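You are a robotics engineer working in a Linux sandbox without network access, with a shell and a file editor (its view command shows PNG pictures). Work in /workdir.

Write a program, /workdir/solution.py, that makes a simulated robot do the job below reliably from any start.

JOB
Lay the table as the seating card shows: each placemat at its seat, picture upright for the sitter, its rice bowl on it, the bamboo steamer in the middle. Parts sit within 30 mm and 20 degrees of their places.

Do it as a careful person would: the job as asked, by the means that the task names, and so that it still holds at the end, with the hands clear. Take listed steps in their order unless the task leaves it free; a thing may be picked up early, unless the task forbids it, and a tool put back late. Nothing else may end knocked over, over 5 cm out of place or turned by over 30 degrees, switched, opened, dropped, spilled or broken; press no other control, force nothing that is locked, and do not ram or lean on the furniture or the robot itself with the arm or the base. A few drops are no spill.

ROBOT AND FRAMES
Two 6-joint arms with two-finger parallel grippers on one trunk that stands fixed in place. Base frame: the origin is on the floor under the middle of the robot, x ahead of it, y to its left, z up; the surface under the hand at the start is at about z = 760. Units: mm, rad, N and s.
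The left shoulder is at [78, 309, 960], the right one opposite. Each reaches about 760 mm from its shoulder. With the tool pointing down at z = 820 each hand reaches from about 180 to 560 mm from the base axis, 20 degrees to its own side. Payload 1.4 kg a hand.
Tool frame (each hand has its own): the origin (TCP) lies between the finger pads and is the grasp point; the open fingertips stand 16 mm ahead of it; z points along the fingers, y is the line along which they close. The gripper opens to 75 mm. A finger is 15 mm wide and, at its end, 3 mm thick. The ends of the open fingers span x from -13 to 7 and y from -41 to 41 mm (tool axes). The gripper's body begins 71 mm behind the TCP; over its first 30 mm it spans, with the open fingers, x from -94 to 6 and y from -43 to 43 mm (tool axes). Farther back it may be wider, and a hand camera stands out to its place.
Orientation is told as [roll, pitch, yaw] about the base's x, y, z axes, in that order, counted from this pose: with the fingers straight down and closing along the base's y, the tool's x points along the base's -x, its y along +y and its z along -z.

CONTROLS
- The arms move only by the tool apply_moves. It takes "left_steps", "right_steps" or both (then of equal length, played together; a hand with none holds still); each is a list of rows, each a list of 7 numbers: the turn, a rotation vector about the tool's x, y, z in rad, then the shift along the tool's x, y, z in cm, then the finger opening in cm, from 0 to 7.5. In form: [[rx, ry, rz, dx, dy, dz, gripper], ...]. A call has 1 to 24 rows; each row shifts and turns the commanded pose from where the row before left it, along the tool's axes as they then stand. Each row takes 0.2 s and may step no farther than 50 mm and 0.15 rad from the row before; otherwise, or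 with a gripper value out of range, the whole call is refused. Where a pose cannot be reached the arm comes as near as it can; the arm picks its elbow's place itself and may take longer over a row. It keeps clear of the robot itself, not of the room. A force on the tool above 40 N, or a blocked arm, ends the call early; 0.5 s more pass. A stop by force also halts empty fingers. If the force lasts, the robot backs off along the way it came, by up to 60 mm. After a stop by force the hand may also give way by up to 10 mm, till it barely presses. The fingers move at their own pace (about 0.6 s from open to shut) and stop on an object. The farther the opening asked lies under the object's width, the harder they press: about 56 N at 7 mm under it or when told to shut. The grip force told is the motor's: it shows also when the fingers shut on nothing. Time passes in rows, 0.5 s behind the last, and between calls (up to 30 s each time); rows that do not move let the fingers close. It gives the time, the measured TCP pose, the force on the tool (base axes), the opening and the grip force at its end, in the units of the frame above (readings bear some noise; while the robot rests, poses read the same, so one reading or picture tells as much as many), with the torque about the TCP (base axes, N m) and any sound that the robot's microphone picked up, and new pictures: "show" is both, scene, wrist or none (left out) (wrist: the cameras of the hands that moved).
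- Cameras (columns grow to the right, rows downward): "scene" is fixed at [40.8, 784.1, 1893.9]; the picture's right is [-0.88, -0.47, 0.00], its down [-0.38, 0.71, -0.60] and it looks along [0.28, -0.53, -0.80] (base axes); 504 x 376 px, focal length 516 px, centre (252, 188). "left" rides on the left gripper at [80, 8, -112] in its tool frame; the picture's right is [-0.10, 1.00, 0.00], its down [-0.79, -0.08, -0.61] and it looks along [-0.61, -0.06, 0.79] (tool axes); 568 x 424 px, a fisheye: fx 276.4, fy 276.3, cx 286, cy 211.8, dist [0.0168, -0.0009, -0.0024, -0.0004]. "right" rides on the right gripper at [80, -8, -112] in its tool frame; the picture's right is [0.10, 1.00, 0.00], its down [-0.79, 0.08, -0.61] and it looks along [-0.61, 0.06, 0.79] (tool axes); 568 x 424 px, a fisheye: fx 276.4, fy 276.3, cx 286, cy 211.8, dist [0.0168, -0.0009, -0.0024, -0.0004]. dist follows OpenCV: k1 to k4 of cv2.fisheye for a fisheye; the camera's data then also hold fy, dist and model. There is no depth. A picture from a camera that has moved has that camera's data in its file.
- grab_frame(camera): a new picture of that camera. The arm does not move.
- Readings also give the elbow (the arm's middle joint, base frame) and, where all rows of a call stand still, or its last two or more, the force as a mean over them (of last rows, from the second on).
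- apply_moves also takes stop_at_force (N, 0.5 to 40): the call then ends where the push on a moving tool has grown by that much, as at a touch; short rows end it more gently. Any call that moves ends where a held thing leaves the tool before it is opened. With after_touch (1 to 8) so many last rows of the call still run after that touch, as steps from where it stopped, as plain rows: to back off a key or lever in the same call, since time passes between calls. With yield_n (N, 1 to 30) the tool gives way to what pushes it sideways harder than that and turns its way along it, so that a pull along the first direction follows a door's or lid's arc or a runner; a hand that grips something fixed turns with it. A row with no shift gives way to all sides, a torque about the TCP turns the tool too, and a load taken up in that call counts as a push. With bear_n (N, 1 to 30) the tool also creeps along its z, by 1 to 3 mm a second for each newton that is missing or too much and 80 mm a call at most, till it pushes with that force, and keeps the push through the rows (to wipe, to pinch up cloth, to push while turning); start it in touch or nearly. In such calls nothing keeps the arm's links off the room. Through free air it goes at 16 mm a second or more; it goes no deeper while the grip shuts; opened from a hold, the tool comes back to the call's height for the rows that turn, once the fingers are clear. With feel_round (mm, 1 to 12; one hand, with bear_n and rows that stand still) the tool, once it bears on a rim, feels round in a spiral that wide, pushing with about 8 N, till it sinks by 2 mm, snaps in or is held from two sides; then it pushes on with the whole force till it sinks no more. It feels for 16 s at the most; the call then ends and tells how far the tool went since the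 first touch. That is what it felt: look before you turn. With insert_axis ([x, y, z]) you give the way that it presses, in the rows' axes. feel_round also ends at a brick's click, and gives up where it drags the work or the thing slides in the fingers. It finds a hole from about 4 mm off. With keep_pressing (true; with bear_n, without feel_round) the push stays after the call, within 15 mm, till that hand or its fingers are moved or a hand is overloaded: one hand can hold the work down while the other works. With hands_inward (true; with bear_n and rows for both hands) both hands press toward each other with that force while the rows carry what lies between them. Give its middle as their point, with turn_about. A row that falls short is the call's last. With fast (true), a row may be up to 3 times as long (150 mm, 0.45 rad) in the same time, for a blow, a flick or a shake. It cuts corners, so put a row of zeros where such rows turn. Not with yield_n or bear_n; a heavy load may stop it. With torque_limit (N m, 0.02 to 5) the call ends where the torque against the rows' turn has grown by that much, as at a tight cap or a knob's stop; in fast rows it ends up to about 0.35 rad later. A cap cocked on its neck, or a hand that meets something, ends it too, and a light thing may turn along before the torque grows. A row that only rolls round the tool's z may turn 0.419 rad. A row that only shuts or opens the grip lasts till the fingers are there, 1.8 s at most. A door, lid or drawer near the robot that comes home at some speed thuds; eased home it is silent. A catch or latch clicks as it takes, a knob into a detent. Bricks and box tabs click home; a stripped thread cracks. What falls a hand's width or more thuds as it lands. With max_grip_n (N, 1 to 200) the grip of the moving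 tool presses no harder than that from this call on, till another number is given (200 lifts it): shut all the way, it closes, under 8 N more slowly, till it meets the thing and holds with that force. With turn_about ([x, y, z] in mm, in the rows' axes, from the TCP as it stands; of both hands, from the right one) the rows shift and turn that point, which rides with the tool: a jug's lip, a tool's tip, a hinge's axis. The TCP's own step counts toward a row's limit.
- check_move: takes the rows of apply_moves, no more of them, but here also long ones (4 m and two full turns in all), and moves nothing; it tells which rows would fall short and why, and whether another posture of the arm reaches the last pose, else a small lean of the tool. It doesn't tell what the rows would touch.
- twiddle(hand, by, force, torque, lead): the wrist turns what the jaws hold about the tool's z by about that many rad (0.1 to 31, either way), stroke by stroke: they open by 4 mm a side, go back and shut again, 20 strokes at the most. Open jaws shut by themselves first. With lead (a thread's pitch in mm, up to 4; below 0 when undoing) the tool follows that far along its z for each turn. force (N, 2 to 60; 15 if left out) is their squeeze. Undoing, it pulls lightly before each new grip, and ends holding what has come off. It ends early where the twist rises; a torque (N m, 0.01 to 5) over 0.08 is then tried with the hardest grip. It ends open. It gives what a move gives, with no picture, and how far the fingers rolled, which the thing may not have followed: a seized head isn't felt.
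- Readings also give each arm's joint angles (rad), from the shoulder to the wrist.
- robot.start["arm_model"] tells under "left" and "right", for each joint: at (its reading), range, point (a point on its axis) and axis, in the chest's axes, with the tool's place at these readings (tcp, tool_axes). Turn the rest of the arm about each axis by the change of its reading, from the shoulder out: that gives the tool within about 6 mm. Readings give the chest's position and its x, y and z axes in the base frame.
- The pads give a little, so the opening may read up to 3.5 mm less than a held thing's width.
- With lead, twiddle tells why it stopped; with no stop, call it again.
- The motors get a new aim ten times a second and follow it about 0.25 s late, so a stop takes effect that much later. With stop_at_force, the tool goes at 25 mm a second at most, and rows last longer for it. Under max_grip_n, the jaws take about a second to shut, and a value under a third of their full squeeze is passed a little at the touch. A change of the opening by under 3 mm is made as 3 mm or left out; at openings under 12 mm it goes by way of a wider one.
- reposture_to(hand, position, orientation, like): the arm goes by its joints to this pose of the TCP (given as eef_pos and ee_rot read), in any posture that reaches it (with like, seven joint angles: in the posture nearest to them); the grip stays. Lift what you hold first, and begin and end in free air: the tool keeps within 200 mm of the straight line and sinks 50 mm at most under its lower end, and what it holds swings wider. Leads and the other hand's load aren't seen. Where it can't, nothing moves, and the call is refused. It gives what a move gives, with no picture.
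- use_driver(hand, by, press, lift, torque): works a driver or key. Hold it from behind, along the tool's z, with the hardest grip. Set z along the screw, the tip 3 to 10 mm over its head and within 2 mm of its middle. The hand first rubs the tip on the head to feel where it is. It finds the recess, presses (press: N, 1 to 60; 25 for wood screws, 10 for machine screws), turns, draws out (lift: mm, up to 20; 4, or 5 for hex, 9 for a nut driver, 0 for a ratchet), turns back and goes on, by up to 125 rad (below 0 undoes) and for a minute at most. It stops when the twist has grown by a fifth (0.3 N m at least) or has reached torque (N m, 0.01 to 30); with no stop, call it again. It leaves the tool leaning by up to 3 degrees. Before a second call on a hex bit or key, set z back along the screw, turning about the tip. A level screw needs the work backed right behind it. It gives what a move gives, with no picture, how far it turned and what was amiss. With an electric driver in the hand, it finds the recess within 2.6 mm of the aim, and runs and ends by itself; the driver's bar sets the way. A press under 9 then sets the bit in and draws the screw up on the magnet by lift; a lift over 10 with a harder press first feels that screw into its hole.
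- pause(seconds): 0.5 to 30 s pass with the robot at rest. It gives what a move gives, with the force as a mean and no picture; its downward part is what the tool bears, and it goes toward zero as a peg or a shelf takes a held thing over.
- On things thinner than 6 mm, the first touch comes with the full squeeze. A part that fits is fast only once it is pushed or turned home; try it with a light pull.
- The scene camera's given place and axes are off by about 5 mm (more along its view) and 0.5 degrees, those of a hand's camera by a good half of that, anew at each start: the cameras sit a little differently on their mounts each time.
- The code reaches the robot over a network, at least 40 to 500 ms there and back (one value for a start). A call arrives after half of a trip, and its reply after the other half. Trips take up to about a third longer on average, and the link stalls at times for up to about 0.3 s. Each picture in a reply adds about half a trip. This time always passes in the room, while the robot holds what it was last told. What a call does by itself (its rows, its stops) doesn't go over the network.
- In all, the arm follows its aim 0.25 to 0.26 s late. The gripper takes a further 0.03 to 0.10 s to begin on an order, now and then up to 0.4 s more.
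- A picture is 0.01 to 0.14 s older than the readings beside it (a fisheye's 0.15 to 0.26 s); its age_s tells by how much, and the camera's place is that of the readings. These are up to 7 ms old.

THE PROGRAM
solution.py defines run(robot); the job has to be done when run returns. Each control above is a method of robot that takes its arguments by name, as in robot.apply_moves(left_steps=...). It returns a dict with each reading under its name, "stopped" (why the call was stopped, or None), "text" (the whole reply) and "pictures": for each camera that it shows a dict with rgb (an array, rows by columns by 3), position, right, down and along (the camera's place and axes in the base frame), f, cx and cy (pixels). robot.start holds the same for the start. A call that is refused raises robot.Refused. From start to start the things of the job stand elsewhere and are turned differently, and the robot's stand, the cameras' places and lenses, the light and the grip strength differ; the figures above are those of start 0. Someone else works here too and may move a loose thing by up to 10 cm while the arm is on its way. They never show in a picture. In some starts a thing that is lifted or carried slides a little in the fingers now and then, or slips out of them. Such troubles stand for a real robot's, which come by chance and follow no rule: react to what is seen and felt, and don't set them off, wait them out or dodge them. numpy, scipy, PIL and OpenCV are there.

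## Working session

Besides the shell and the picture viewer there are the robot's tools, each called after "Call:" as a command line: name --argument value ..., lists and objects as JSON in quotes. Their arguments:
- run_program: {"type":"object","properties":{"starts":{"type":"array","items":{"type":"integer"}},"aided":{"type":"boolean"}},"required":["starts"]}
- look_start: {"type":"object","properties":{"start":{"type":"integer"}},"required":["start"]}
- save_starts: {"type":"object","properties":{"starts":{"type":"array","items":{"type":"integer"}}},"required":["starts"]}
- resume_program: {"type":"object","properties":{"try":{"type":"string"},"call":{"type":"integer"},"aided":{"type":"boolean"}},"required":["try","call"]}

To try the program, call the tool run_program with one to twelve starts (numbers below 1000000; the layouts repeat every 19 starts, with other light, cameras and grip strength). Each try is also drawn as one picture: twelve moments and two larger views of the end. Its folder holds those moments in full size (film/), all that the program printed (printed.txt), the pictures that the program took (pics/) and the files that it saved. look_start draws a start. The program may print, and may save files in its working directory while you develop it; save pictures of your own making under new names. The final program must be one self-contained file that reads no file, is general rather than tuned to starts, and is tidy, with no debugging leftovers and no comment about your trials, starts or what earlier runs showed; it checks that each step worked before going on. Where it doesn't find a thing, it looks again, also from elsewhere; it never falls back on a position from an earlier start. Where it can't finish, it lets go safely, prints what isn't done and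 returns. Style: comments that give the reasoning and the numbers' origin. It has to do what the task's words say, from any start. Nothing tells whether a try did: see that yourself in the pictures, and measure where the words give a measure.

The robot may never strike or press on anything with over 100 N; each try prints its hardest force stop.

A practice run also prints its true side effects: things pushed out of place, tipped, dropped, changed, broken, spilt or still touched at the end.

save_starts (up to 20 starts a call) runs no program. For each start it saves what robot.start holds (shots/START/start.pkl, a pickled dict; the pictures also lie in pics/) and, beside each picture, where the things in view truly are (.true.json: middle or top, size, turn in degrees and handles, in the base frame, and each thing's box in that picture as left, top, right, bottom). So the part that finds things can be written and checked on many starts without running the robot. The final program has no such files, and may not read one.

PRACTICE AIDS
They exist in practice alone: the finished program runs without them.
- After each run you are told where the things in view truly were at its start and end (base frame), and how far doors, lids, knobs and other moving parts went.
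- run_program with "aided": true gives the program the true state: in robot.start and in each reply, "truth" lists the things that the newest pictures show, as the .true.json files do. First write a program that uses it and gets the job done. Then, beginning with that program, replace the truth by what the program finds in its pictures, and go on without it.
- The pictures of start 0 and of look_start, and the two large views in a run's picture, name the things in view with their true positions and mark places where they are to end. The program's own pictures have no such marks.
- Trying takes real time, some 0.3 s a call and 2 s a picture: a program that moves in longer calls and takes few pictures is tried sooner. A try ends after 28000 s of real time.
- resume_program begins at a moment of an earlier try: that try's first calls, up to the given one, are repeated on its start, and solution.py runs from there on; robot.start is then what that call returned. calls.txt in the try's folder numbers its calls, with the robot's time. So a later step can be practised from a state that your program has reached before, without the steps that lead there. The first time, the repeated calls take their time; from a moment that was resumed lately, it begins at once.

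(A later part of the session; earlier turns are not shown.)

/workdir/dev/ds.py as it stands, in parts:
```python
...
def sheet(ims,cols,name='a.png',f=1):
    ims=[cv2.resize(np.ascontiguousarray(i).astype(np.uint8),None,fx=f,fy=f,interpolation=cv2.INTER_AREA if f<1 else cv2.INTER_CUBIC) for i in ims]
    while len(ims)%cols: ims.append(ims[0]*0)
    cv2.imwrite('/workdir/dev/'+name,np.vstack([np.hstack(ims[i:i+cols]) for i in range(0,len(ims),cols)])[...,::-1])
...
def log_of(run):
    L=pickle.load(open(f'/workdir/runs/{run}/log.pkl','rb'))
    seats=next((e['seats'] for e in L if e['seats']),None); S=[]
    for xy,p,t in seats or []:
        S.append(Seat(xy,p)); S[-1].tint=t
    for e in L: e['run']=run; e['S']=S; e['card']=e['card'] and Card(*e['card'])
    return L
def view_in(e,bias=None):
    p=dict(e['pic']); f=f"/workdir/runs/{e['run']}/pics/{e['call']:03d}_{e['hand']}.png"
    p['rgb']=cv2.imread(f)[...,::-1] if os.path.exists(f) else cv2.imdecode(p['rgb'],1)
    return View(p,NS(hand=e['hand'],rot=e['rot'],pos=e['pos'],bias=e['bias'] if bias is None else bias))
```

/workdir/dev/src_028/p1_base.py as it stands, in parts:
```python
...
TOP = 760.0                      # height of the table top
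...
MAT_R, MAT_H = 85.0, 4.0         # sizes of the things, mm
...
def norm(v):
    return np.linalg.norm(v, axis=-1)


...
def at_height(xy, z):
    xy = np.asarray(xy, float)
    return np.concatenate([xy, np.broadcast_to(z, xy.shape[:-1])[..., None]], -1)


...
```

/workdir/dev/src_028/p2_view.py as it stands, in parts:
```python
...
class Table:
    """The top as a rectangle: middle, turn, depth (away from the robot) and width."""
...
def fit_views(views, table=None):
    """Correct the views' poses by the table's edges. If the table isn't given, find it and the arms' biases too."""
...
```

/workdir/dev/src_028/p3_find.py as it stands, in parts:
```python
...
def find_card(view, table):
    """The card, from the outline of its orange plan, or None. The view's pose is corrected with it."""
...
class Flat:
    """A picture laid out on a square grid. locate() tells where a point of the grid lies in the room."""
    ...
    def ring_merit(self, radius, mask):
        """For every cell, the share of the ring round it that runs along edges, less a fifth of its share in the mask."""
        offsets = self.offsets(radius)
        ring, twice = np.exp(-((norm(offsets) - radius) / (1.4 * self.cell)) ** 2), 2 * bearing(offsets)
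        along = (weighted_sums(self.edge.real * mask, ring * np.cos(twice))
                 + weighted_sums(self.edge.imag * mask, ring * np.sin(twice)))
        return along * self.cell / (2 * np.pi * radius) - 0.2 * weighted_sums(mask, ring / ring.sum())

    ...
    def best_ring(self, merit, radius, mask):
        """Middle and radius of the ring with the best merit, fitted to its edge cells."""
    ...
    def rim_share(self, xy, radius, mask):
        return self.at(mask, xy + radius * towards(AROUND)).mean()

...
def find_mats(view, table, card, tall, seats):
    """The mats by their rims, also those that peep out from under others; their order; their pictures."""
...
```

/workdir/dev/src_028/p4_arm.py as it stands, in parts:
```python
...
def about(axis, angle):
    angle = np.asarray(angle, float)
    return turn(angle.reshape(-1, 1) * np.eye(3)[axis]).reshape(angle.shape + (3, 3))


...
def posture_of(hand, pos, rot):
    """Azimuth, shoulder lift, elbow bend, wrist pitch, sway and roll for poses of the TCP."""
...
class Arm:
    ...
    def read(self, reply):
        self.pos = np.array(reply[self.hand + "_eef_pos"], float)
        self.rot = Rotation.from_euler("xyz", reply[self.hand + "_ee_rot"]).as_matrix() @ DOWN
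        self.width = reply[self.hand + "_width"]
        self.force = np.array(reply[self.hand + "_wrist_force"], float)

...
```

```bash
cd /workdir; awk '/^STEP (14|15|16|17|18|19|20|21|22|23|24) /{p=1} /^STEP 25 /{p=0} p' runs/028_start0/dbg.txt | grep -v "hover\|bare" | cut -c1-190
```

```text
STEP 14 c242 t465 drag a mat to its seat l pink[553  72]a3 to [693. 280.] turn 3 press [-35.   0.] rho 35 move [150. 222.] tilt 0.45 rolls [-1. -2.]
  slide err [-16.  10.] lead [14. 10.] z 768
  slide err [-4.  1.] lead [ 1. 17.] z 768
  slide err [5. 3.] lead [-11.  15.] z 769
  slide err [-0. -1.] lead [-6. 18.] z 769
  slide err [2. 9.] lead [-14.  11.] z 768
  slide err [2. 3.] lead [-19.  12.] z 769
  look#46 l pink[686 247]a12d[ -7 -34]
  look#47 l bowl[ 295 -184]d[ -5 -11]
STEP 15 c262 t502 drag a mat to its seat l brown[369   9]a-87 to [607.  37.] turn -24 press [-64.   0.] rho 64 move [262.  54.] tilt 0.20 rolls [0. 2.]
  slide err [-13.   3.] lead [14. 10.] z 764
  slide err [-6.  2.] lead [ 3. 12.] z 764
  slide err [-2. -6.] lead [ 7. 11.] z 763
  slide err [-3. -0.] lead [6. 6.] z 763
  slide err [-7.  3.] lead [5. 5.] z 765
  slide err [-3. -2.] lead [2. 7.] z 765
  look#49 l brown[610  51]a-57d[ 3 14] cat[ 503 -118]a-63d[-1  9] bowl[ 297 -171]d[ 2 13]
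STEP 16 c280 t533 drag a mat to its seat r brown[610  51]a-57 to [673. -90.] turn -16 press [  0. -64.] rho 64 move [  47. -148.] tilt 0.65 rolls [0. 2.]
  slide err [-13.  10.] lead [  9. -14.] z 761
  slide err [  3. -16.] lead [-4. -5.] z 760
  slide err [-4.  3.] lead [ -3. -17.] z 759
  slide err [-2.  1.] lead [ -6. -15.] z 759
  look#51 r brown[620  24]a-63d[-52 114]
STEP 17 c295 t564 drag a mat to its seat r brown[620  24]a-63 to [ 679. -113.] turn -19 press [  0. -64.] rho 64 move [  39. -144.] tilt 0.65 rolls [-2. -0.]
  slide err [-13.   2.] lead [  3. -16.] z 764
  slide err [ 2. -6.] lead [ -9. -14.] z 760
  slide err [ 1. -7.] lead [ -8. -19.] z 758
  slide err [-1. -1.] lead [ -7. -24.] z 759
  look#53 r brown[641   0]a-66d[-38 113]
STEP 18 c309 t590 drag a mat to its seat r brown[641   0]a-66 to [ 680. -149.] turn -22 press [  0. -64.] rho 64 move [  14. -155.] tilt 0.60 rolls [-2. -0.]
  slide err [-10.   6.] lead [ -1. -17.] z 764
  slide err [-0.  5.] lead [ -9. -12.] z 760
  slide err [ -2. -11.] lead [-9. -8.] z 759
  slide err [-1. -6.] lead [-10. -17.] z 758
  look#55 r brown[654 -38]a-69d[-26 112]
STEP 19 c324 t617 turn a mat r brown[654 -38]a-69 to [549.  71.] turn -63 press [-38. -65.] rho 75 move [-145.  192.] tilt 0.55 rolls [-1.  2.]
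  slide err [-9. -5.] lead [-11.  12.] z 763
  slide err [-8. -4.] lead [-19.   8.] z 765
  slide err [ 2. -9.] lead [-25.   7.] z 766
  slide err [ 5. -3.] lead [-23.  -0.] z 766
  look#57 r brown[528  74]a6d[-20   3] pink[681 236]a9d[-4 -8]
STEP 20 c340 t645 drag a mat to its seat r brown[528  74]a6 to [ 723. -277.] turn 6 press [-35.   0.] rho 35 move [ 210. -379.] tilt 0.55 rolls [-1. -2.]
  slide err [-17.  -6.] lead [15. -8.] z 764
  slide err [-1. -2.] lead [  0. -13.] z 765
  slide err [2. 4.] lead [ -6. -13.] z 764
  slide err [ 2. -7.] lead [-7. -8.] z 764
  slide err [-1. -4.] lead [ -8. -13.] z 764
  slide err [-1. -0.] lead [-10. -15.] z 764
  slide err [1. 2.] lead [-11. -15.] z 763
  slide err [-4.  7.] lead [ -5. -16.] z 762
  slide err [-13.   5.] lead [  7. -11.] z 761
  slide err [-5.  5.] lead [-2. -7.] z 762
  look#59 r brown[ 723 -285]a-30d[-0 -7] pink[687 245]a12d[6 9]
STEP 21 c362 t685 turn a mat r brown[ 723 -285]a-30 to [ 628. -285.] turn -31 press [-38. -65.] rho 75 move [-130.   32.] tilt 0.45 rolls [-2. -1.]
  slide err [-3.  2.] lead [-16.   4.] z 762
  slide err [-3. -4.] lead [-19.   6.] z 758
  look#61 r brown[ 652 -281]a6d[23  4]
STEP 22 c375 t709 drag a mat to its seat r brown[ 652 -281]a6 to [ 723. -277.] turn 6 press [-72. -19.] rho 75 move [79. -4.] tilt 0.50 rolls [1. 1.]
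  slide err [-20.   4.] lead [17. -1.] z 762
  slide err [-3.  1.] lead [1. 2.] z 763
  look#63 r brown[ 723 -268]a-6d[-0  9]
  look#64 l
STEP 23 c392 t739 drag a mat to its seat l pink[686 246]a12 to [693. 280.] turn 9 press [-19. -72.] rho 75 move [21. 34.] tilt 0.55 rolls [-1. -2.]
  slide err [-14.  -3.] lead [-1. 17.] z 770
  look#66 l pink[701 264]a6d[  8 -16]
STEP 24 c405 t762 drag a mat to its seat l pink[701 264]a6 to [693. 280.] turn -0 press [-15.   0.] rho 15 move [-8. 17.] tilt 0.60 rolls [1. 1.]
  slide err [-10.   3.] lead [-5. 10.] z 766
  look#68 l pink[700 280]a6d[ 7 -0]
  look#69 l
```

```bash
cd /workdir; ls runs/028_start4 runs/028_start4/film | head -50; python3 - <<'E'
import pickle,numpy as np
exec(open('/workdir/dev/ds.py').read())
L=log_of('028_start4')
last=None
for n,e in enumerate(L):
    for t in e['truth'] or []:
        if 'card' in t['name'] or 'pink' in t['name']:
            k=(t['name'],tuple(t['centre']),t['yaw'],t['tilt'])
            if globals().get('l'+t['name'][:4])!=k: print(n,k,t['size']); globals()['l'+t['name'][:4]]=k
E
```

```text
runs/028_start4:
calls.txt
dbg.txt
film
film.png
log.pkl
pics
printed.txt
solution.py

runs/028_start4/film:
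00_0s.png
01_39s.png
02_99s.png
03_144s.png
04_230s.png
05_321s.png
06_498s.png
07_687s.png
08_848s.png
09_996s.png
10_1225s.png
11_1368s.png
0 ('pink bear placemat', (563.0, 70.0, 762.0), 88.0, 0) [170.0, 170.0, 4.0]
1 ('seating card', (751.0, 93.0, 874.0), -89.0, 0) [340.0, 124.0, 227.0]
17 ('seating card', (772.0, 93.0, 874.0), -95.0, 0) [340.0, 124.0, 227.0]
19 ('seating card', (778.0, 93.0, 874.0), -97.0, 0) [340.0, 124.0, 227.0]
21 ('seating card', (786.0, 92.0, 874.0), -99.0, 0) [340.0, 124.0, 227.0]
30 ('pink bear placemat', (563.0, 70.0, 762.0), 87.0, 0) [170.0, 170.0, 4.0]
33 ('pink bear placemat', (562.0, 72.0, 762.0), 85.0, 0) [170.0, 170.0, 4.0]
36 ('pink bear placemat', (562.0, 72.0, 762.0), 84.0, 0) [170.0, 170.0, 4.0]
39 ('pink bear placemat', (562.0, 73.0, 762.0), 84.0, 0) [170.0, 170.0, 4.0]
44 ('pink bear placemat', (659.0, 228.0, 762.0), 70.0, 0) [170.0, 170.0, 4.0]
44 ('seating card', (787.0, 92.0, 874.0), -99.0, 0) [340.0, 124.0, 227.0]
46 ('pink bear placemat', (670.0, 242.0, 762.0), 74.0, 0) [170.0, 170.0, 4.0]
46 ('seating card', (791.0, 92.0, 874.0), -100.0, 0) [340.0, 124.0, 227.0]
48 ('pink bear placemat', (679.0, 250.0, 762.0), 76.0, 0) [170.0, 170.0, 4.0]
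48 ('seating card', (796.0, 92.0, 874.0), -102.0, 0) [340.0, 124.0, 227.0]
50 ('pink bear placemat', (627.0, 281.0, 762.0), 99.0, 0) [170.0, 170.0, 4.0]
52 ('pink bear placemat', (683.0, 278.0, 762.0), 94.0, 0) [170.0, 170.0, 4.0]
```

```bash
cd /workdir
cat > dev/t39.py <<'E'
exec(open('ds.py').read())
import sys,re,time
for run in sys.argv[1:]:
    L=log_of(run); txt=open(f'/workdir/runs/{run}/dbg.txt').read()
    steps={int(m.group(2)):m for m in re.finditer(r'STEP (\d+) c(\d+) t\d+ (.*?) [lr] (\w+)\[ *(-?\d+) +(-?\d+)\](\S*) .*?press \[ *(\S+) +(\S+) *\]',txt)}
    for n,e in enumerate(L):
        if e['tag']!='last_look': continue
        c=max([k for k in steps if k<e['call']],default=None)
        if c is None or e['call']-c>5: continue
        m=steps[c]; xy=np.array([float(m.group(5)),float(m.group(6))]); t=Table(e['table'])
        roll=posture_of(e['hand'],e['pos'],e['rot'])[5]; b=(e['bias'].reshape(2,3)@about(2,roll)).ravel()
        v=view_in(e,b); t0=time.time()
        flat=Flat(v,xy-130,xy+130,2.0,lambda p:at_height(p,TOP+MAT_H))
        merit=flat.ring_merit(MAT_R+.5,flat.seen)*(norm(flat.xy-xy)<25); p,r=flat.best_ring(merit,MAT_R+.5,flat.seen)
        sh=flat.rim_share(p,MAT_R,flat.seen)
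        F=find_mats(v,t,e['card'],[],e['S']); f=min(F,key=lambda f:norm(f.xy-xy),default=None)
        tr=min((np.array(x['centre'][:2]) for x in e['truth'] if m.group(4) in x['name']),key=norm,default=np.full(2,np.nan))
        print(m.group(1),m.group(3)[:4],e['hand'][0],m.group(4),m.group(7),'roll %.1f'%roll,'press',m.group(8),m.group(9),'| off',(p-xy).round(),'r %.0f merit %.2f share %.2f'%(r,merit.max(),sh),'| full',f and ((f.xy-xy).round(),bool(f.seat),round(f.doubt)),'| true-map',tr-xy)
E
cd dev; python3 t39.py 028_start0 028_start4 | sed 's/array//g'
```

```text
4 peel r brown a-102/4 roll -0.2 press -60. 0. | off [ 3. 11.] r 88 merit 0.20 share 0.90 | full (([-3.,  9.]), True, 5) | true-map [2. 7.]
5 peel r dog a-48/1 roll -0.8 press 76. 0. | off [-1.  3.] r 88 merit 0.36 share 0.67 | full (([-2.,  3.]), True, 8) | true-map [ 2. -2.]
6 peel r dog a9/1 roll -0.7 press 0. -60. | off [1. 2.] r 86 merit 0.46 share 0.86 | full (([-1., -1.]), True, 5) | true-map [ 3. -1.]
7 drag r dog a42 roll -0.2 press -65. 38. | off [0. 0.] r 85 merit 0.66 share 0.88 | full (([0., 0.]), True, 5) | true-map [ 5. -2.]
8 turn r dog a-12 roll -0.5 press -65. -38. | off [ 1. -5.] r 86 merit 0.59 share 0.87 | full (([ 1., -5.]), True, 5) | true-map [ 4. -4.]
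9 drag r dog a-0 roll 0.0 press -45. 26. | off [-132. -131.] r 85 merit -0.00 share 0.25 | full (([  7., -53.]), True, 5) | true-map [ 4. -4.]
10 drag r dog a-0 roll 0.4 press -50. 13. | off [ 2. -4.] r 86 merit 0.65 share 0.87 | full (([ 2., -4.]), True, 5) | true-map [ 5. -4.]
11 peel l rabbit a-21/1 roll -0.1 press -70. 40. | off [7. 1.] r 87 merit 0.41 share 0.69 | full (([7., 0.]), True, 7) | true-map [4. 3.]
12 peel l rabbit a18/2 roll -0.2 press -35. 61. | off [4. 0.] r 86 merit 0.49 share 0.88 | full (([1., 2.]), True, 5) | true-map [2. 2.]
13 peel l rabbit a84/1 roll 0.4 press 42. 42. | off [-135. -131.] r 85 merit -0.00 share 0.24 | full (([  87., -102.]), True, 7) | true-map [2. 1.]
14 drag l pink a3 roll -1.1 press -35. 0. | off [-2. -1.] r 86 merit 0.53 share 0.92 | full (([-2., -1.]), True, 4) | true-map [ 1. -2.]
15 drag l brown a-87 roll 0.2 press -64. 0. | off [-132. -131.] r 85 merit -0.00 share 0.25 | full (([  20., -291.]), False, 14) | true-map [2. 4.]
16 drag r brown a-57 roll 0.2 press 0. -64. | off [-2.  4.] r 87 merit 0.43 share 0.95 | full (([-2.,  4.]), True, 4) | true-map [ 1. -1.]
17 drag r brown a-63 roll -1.9 press 0. -64. | off [1. 4.] r 87 merit 0.39 share 0.67 | full (([1., 4.]), True, 8) | true-map [4. 0.]
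18 drag r brown a-66 roll -1.9 press 0. -64. | off [2. 3.] r 87 merit 0.39 share 0.64 | full (([2., 3.]), True, 8) | true-map [4. 0.]
19 turn r brown a-69 roll -0.8 press -38. -65. | off [2. 2.] r 86 merit 0.56 share 0.88 | full (([2., 2.]), True, 5) | true-map [4. 0.]
20 drag r brown a6 roll -1.1 press -35. 0. | off [0. 5.] r 86 merit 0.47 share 0.77 | full (([-0.,  5.]), True, 6) | true-map [3. 1.]
21 turn r brown a-30 roll -1.9 press -38. -65. | off [ 4. -3.] r 85 merit 0.56 share 0.85 | full (([ 4., -3.]), True, 5) | true-map [ 5. -1.]
22 drag r brown a6 roll 1.0 press -72. -19. | off [2. 1.] r 85 merit 0.61 share 1.00 | full (([2., 1.]), True, 3) | true-map [ 4. -1.]
23 drag l pink a12 roll -1.2 press -19. -72. | off [-1.  2.] r 86 merit 0.49 share 0.80 | full (([-1.,  2.]), True, 6) | true-map [ 2. -3.]
24 drag l pink a6 roll 0.9 press -15. 0. | off [ 3. -5.] r 86 merit 0.47 share 0.92 | full (([ 3., -5.]), True, 4) | true-map [ 2. -3.]
25 drag l rabbit a81 roll -0.2 press 53. -53. | off [0. 1.] r 85 merit 0.46 share 0.66 | full (([0., 1.]), True, 8) | true-map [ 1. -3.]
26 turn l rabbit a15 roll 0.3 press -55. -32. | off [1. 2.] r 85 merit 0.64 share 0.89 | full (([1., 2.]), True, 5) | true-map [ 1. -4.]
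27 drag l rabbit a3 roll -0.1 press 26. -45. | off [1. 2.] r 86 merit 0.56 share 0.73 | full (([1., 2.]), True, 7) | true-map [ 2. -4.]
28 drag r cat a-63 roll -1.6 press 0. -75. | off [ 2. -1.] r 86 merit 0.58 share 0.78 | full (([ 2., -1.]), True, 6) | true-map [ 4. -1.]
7 peel r brown a-99/4 roll -0.6 press -52. 30. | off [ 4. -5.] r 90 merit 0.14 share 0.74 | full (([ 2., -6.]), True, 7) | true-map [  3. -14.]
8 peel l brown a-108/3 roll 0.4 press -58. 16. | off [-130. -130.] r 85 merit -0.00 share 0.21 | full (([177., 206.]), False, 13) | true-map [  5. -13.]
9 peel l rabbit a-18/1 roll -0.1 press -78. 21. | off [ 2. -0.] r 87 merit 0.48 share 0.77 | full (([ 2., -0.]), True, 6) | true-map [-3. -4.]
10 peel l rabbit a3/1 roll -0.1 press -53. 53. | off [1. 3.] r 87 merit 0.50 share 0.86 | full (([1., 3.]), True, 5) | true-map [-3. -1.]
11 peel l rabbit a57/2 roll 0.8 press 30. 52. | off [-128. -128.] r 86 merit -0.00 share 0.23 | full (([93.,  5.]), False, 6) | true-map [-2.  1.]
12 drag l rabbit a84 roll -0.1 press 65. -38. | off [-2.  7.] r 85 merit 0.34 share 0.56 | full (([-2.,  7.]), True, 9) | true-map [-2.  1.]
13 drag l pink a9 roll -0.2 press -34. -9. | off [0. 1.] r 85 merit 0.55 share 0.94 | full (([1., 1.]), True, 4) | true-map [-1. -1.]
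14 drag l pink a24 roll -0.9 press -19. -72. | off [-1. -1.] r 84 merit 0.42 share 0.83 | full (([-1., -1.]), True, 8) | true-map [-1.  3.]
15 drag l pink a21 roll -1.0 press -19. -72. | off [ 0. -2.] r 84 merit 0.39 share 0.81 | full (([ 0., -2.]), True, 8) | true-map [0. 2.]
16 turn l pink a18 roll -0.7 press -19. 72. | off [-1.  2.] r 84 merit 0.30 share 0.64 | full (([-1.,  2.]), True, 11) | true-map [-1.  3.]
17 drag l pink a-6 roll 0.9 press -65. 38. | off [-0.  3.] r 84 merit 0.36 share 0.84 | full (([-0.,  3.]), True, 5) | true-map [-1.  2.]
18 peel r dog a-45/1 roll -0.8 press 76. 0. | off [ 3. -1.] r 88 merit 0.29 share 0.78 | full (([ 3., -1.]), True, 6) | true-map [  5. -10.]
19 peel r dog a15/1 roll -0.7 press 16. -58. | off [ 5. -8.] r 88 merit 0.34 share 0.87 | full (([  3., -11.]), False, 5) | true-map [  3. -12.]
20 drag r dog a45 roll 0.5 press -62. 17. | off [2. 1.] r 86 merit 0.54 share 0.78 | full (([2., 1.]), False, 6) | true-map [7. 5.]
23 drag r dog a-12 roll 0.8 press 0. 75. | off [3. 2.] r 85 merit 0.58 share 0.85 | full (([3., 2.]), False, 5) | true-map [11.  3.]
24 drag r dog a-3 roll -0.4 press -50. 13. | off [ 4. -0.] r 86 merit 0.57 share 0.78 | full (([ 4., -0.]), False, 6) | true-map [9. 5.]
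26 drag r cat a-60 roll -0.2 press -65. 38. | off [-6.  3.] r 85 merit 0.64 share 0.91 | full (([-6.,  4.]), True, 4) | true-map [1. 3.]
27 drag r brown a-102 roll 0.6 press 38. 65. | off [-6.  4.] r 86 merit 0.40 share 0.68 | full (([-6.,  4.]), True, 7) | true-map [ 4. -1.]
28 drag r brown a-102 roll 0.6 press 38. 65. | off [-4.  5.] r 86 merit 0.43 share 0.71 | full (([-4.,  5.]), True, 7) | true-map [3. 2.]
29 drag r cat a-51 roll -1.6 press -17. -62. | off [2. 2.] r 85 merit 0.65 share 0.83 | full (([2., 2.]), False, 5) | true-map [4. 3.]
30 drag r brown a-27 roll 0.3 press -62. 17. | off [0. 2.] r 85 merit 0.55 share 0.92 | full (([0., 1.]), False, 4) | true-map [7. 5.]
31 turn r cat a-12 roll 0.0 press 65. 37. | off [-2.  4.] r 86 merit 0.44 share 0.58 | full (([-2.,  4.]), True, 9) | true-map [3. 1.]
32 drag l cat a-3 roll 0.4 press -45. 26. | off [8. 3.] r 86 merit 0.64 share 0.93 | full (([8., 3.]), False, 4) | true-map [4. 1.]
```

```bash
cd /workdir/dev; cat > t40.py <<'E'
exec(open('ds.py').read())
L=log_of('028_start0')
ims=[]
for n in range(49,58):
    e=L[n]; print(n,e['tag'],e['hand'],e['pos'],[(t['name'][:5],t['centre'],t['yaw'],t['tilt']) for t in e['truth'] if t['name'][:3] in('bro','cat','sea')])
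    ims.append(cv2.imdecode(e['pic']['rgb'],1))
sheet(ims[:6],3,f=0.8)
E
python3 t40.py; grep -n "" ../runs/028_start0/calls.txt | sed -n 282,296p | cut -c1-400
```

```text
49 look_from left [ 460.4   80.  1016.4] [('cat p', [506.0, -120.0, 762.0], -24.0, 0), ('brown', [611.0, 50.0, 762.0], 150.0, 0), ('seati', [824.0, -24.0, 874.0], -85.0, 0)]
50 last_look right [602.1 -21.1 868.1] [('cat p', [506.0, -120.0, 762.0], -24.0, 0), ('brown', [611.0, 50.0, 762.0], 150.0, 0), ('seati', [824.0, -24.0, 874.0], -85.0, 0)]
51 look_from right [ 500.3 -125.1 1026.4] [('cat p', [506.0, -120.0, 762.0], -24.0, 0), ('brown', [624.0, 24.0, 762.0], 156.0, 0), ('seati', [824.0, -24.0, 874.0], -85.0, 0)]
52 last_look right [618.1 -54.6 864.5] [('cat p', [506.0, -120.0, 762.0], -24.0, 0), ('brown', [624.0, 24.0, 762.0], 156.0, 0), ('seati', [824.0, -24.0, 874.0], -85.0, 0)]
53 look_from right [ 510.8 -143.7 1027.2] [('cat p', [506.0, -120.0, 762.0], -24.0, 0), ('brown', [645.0, 0.0, 762.0], 160.0, 0), ('seati', [824.0, -24.0, 874.0], -85.0, 0)]
54 last_look right [640.9 -76.8 863.8] [('cat p', [506.0, -120.0, 762.0], -24.0, 0), ('brown', [645.0, 0.0, 762.0], 160.0, 0), ('seati', [824.0, -24.0, 874.0], -85.0, 0)]
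55 look_from right [ 511.3 -170.  1033.1] [('cat p', [506.0, -120.0, 762.0], -24.0, 0), ('brown', [658.0, -38.0, 762.0], 161.0, 0), ('seati', [824.0, -24.0, 874.0], -85.0, 0)]
56 last_look right [ 610.1 -101.1  871.1] [('cat p', [506.0, -120.0, 762.0], -24.0, 0), ('brown', [658.0, -38.0, 762.0], 161.0, 0), ('seati', [824.0, -24.0, 874.0], -85.0, 0)]
57 look_from right [ 444.   -35.3 1020.7] [('cat p', [506.0, -120.0, 762.0], -24.0, 0), ('brown', [531.0, 75.0, 762.0], 87.0, 0), ('seati', [824.0, -24.0, 874.0], -85.0, 0)]
282:282 542.4 s apply_moves
283:283 542.7 s grab_frame
284:284 544.8 s apply_moves
285:285 546.4 s apply_moves
286:286 548.6 s apply_moves
287:287 549.8 s apply_moves
288:288 551.8 s apply_moves
289:289 553.6 s apply_moves
290:290 555.6 s apply_moves
291:291 556.6 s apply_moves
292:292 558.4 s apply_moves
293:293 559.8 s apply_moves
294:294 563.8 s apply_moves
295:295 564.0 s grab_frame
296:296 569.7 s apply_moves
```

View /workdir/dev/a.png

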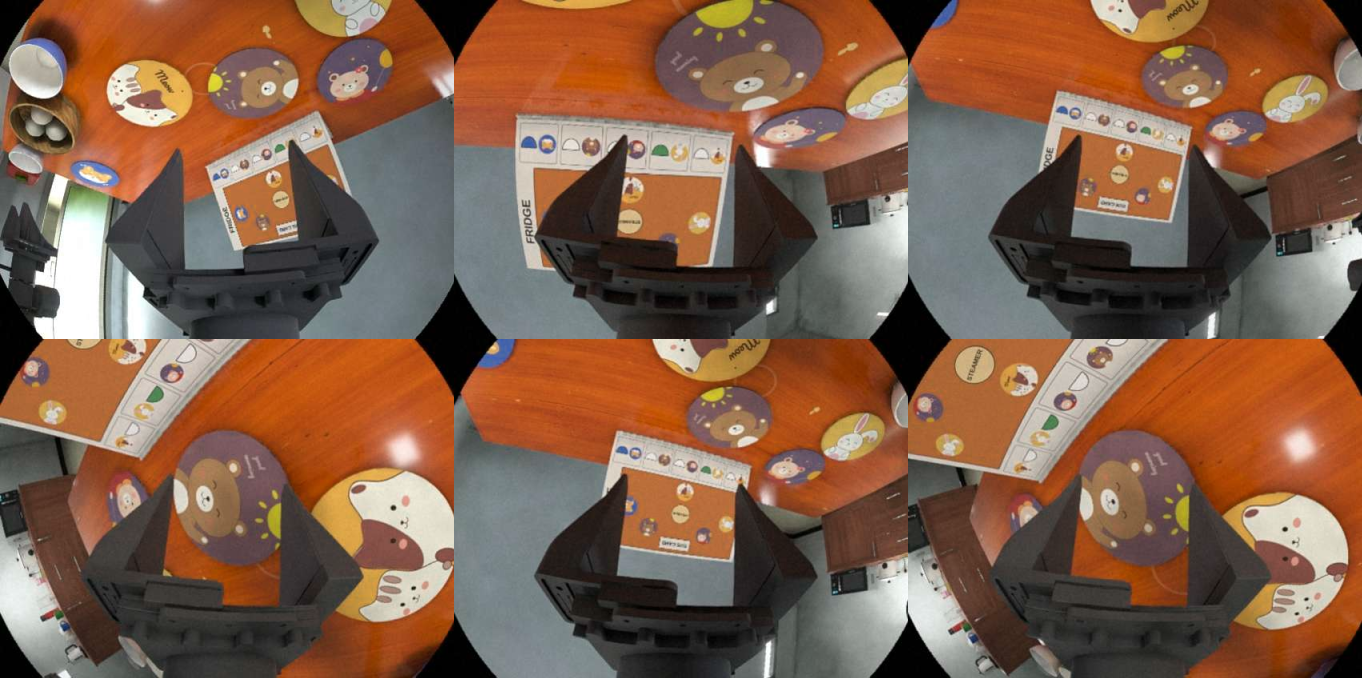

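```bash
cd /workdir/dev; cat > t41.py <<'E'
exec(open('ds.py').read())
L=log_of('028_start4'); t=Table(next(e['table'] for e in L if e['table'] is not None))
ns=[n for n,e in enumerate(L) if e['tag']=='survey'][-1:]+[n for n,e in enumerate(L) if e['tag']=='follow_card']
first=None
for n in ns:
    e=L[n]; tr=[(x['centre'][:2],x['yaw']) for x in e['truth'] if 'card' in x['name']]
    v=view_in(e); fit_views([v],t); c=find_card(v,t); tot=v.bias+v.change
    if first is None: first=tot
    out=[]
    for k in (1,0.3,0.05):
        w=view_in(e,first); w.doubt=w.doubt*k; d=find_card(w,t); out+=[d.xy.round(1),round(np.degrees(d.yaw),1)]
    print(n,e['pos'],tr,c.xy,np.degrees(c.yaw).round(1),np.r_[tot[:3],np.degrees(tot[3:])],'|',*out)
E
python3 t41.py; grep -B1 -A5 "ease the card" ../runs/028_start4/dbg.txt | grep -v hover | cut -c1-150
```

```text
8 [ 470.2  178.  1079.1] [([751.0, 93.0], -89.0)] [749.7  89.1] -0.3 [-6.4 -0.9 -6.8  0.7 -2.2  0.1] | [750.5  89.4] -0.5 [750.   89.3] -0.4 [749.8  89.1] -0.3
17 [ 472.   178.  1077.5] [([772.0, 93.0], -95.0)] [770.3  88.8] -6.0 [-5.9 -0.6 -6.9  0.5 -2.2  0.1] | [770.7  88.2] -6.2 [770.5  87.8] -6.1 [770.6  87.3] -5.9
  look#15 r bowl[ 316 -243]d[1 9] ERR pink b[563.  70.]z762t0 map mat[485 -25]/1 da0
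STEP 3 c76 t137 ease the card off a seat l card to (array([778.,  88.]), np.float64(-7.84439555423029))  
  card push short by [ -5.   4. -11.]
  card push short by [1. 1. 4.]
  card (array([769.,  87.]), np.float64(-6.034090889194138)) expected [778.  88.] -7.84439555423029
STEP 4 c88 t160 ease the card off a seat l card to (array([784.,  91.]), np.float64(-10.448734640116363))  
  card push short by [-2.  3. -7.]
  card push short by [-1. -1. -2.]
  card (array([775.,  86.]), np.float64(-7.879188202781438)) expected [784.  91.] -10.448734640116363
STEP 5 c99 t179 ease the card off a seat l card to (array([791.,  90.]), np.float64(-12.293831953703663))  
  card push short by [-3.  2. -8.]
  card push short by [-3.  1. -2.]
  card (array([782.,  86.]), np.float64(-9.728883395534673)) expected [791.  90.] -12.293831953703663
STEP 6 c110 t197 ease the card off a seat l card to (array([791.,  88.]), np.float64(-12.251536967490232))  
  card push short by [-1. -0. -4.]
  card push short by [-0. -0.  1.]
  card (array([782.,  86.]), np.float64(-9.770005843910647)) expected [791.  88.] -12.251536967490232
  look#24 r -brown[491 -38]a-99/4 -bowl[ 324 -556] +bowl[ 320 -501] +mat[560  86]/1 rabbit[571  86]a-18d[17 14] dog[516 -87]/1d[-3 20] mat[ 494 -101]dTraceback (most recent call last):
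  File "/workdir/dev/t41.py", line 11, in <module>
    w=view_in(e,first); w.doubt=w.doubt*k; d=find_card(w,t); out+=[d.xy.round(1),round(np.degrees(d.yaw),1)]
                                                                   ^^^^
AttributeError: 'NoneType' object has no attribute 'xy'
```

```bash
cd /workdir/dev; sed -i 's/out+=\[d.xy.round(1),round(np.degrees(d.yaw),1)\]/out+=[d.xy.round(1),round(np.degrees(d.yaw),1)] if d else [None]/' t41.py; sed -i 's/print(n,e\[.pos.\],tr,c.xy,np.degrees(c.yaw).round(1)/print(n,e["pos"],tr,c and (c.xy,np.degrees(c.yaw).round(1))/' t41.py; python3 t41.py | sed 's/array//g;s/np.float64//g'; cat >> t41.py <<'E'
sheet([view_in(L[n]).rgb for n in (ns[0],ns[-1])],2)
E
python3 t41.py >/dev/null
```

```text
8 [ 470.2  178.  1079.1] [([751.0, 93.0], -89.0)] (([749.7,  89.1]), (-0.3)) [-6.4 -0.9 -6.8  0.7 -2.2  0.1] | [750.5  89.4] -0.5 [750.   89.3] -0.4 [749.8  89.1] -0.3
17 [ 472.   178.  1077.5] [([772.0, 93.0], -95.0)] (([770.3,  88.8]), (-6.0)) [-5.9 -0.6 -6.9  0.5 -2.2  0.1] | [770.7  88.2] -6.2 [770.5  87.8] -6.1 [770.6  87.3] -5.9
19 [ 472.9  173.9 1079.3] [([778.0, 93.0], -97.0)] None [-2.5  1.3 -1.  -0.2 -2.7  0.8] | None None None
21 [ 472.   174.5 1075.7] [([786.0, 92.0], -99.0)] (([782.7,  86.5]), (-10.0)) [-4.3 -3.  -7.   0.5 -2.4  0.1] | [785.8  89.4] -10.8 [784.5  88.6] -10.4 [783.9  87.4] -9.9
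23 [ 475.4  175.3 1072.9] [([786.0, 92.0], -99.0)] (([782.5,  86.7]), (-9.4)) [-4.1 -2.4 -6.8  0.5 -2.3  0.1] | [784.8  88.2] -10.0 [783.8  87.5] -9.7 [783.9  86.4] -9.3
```

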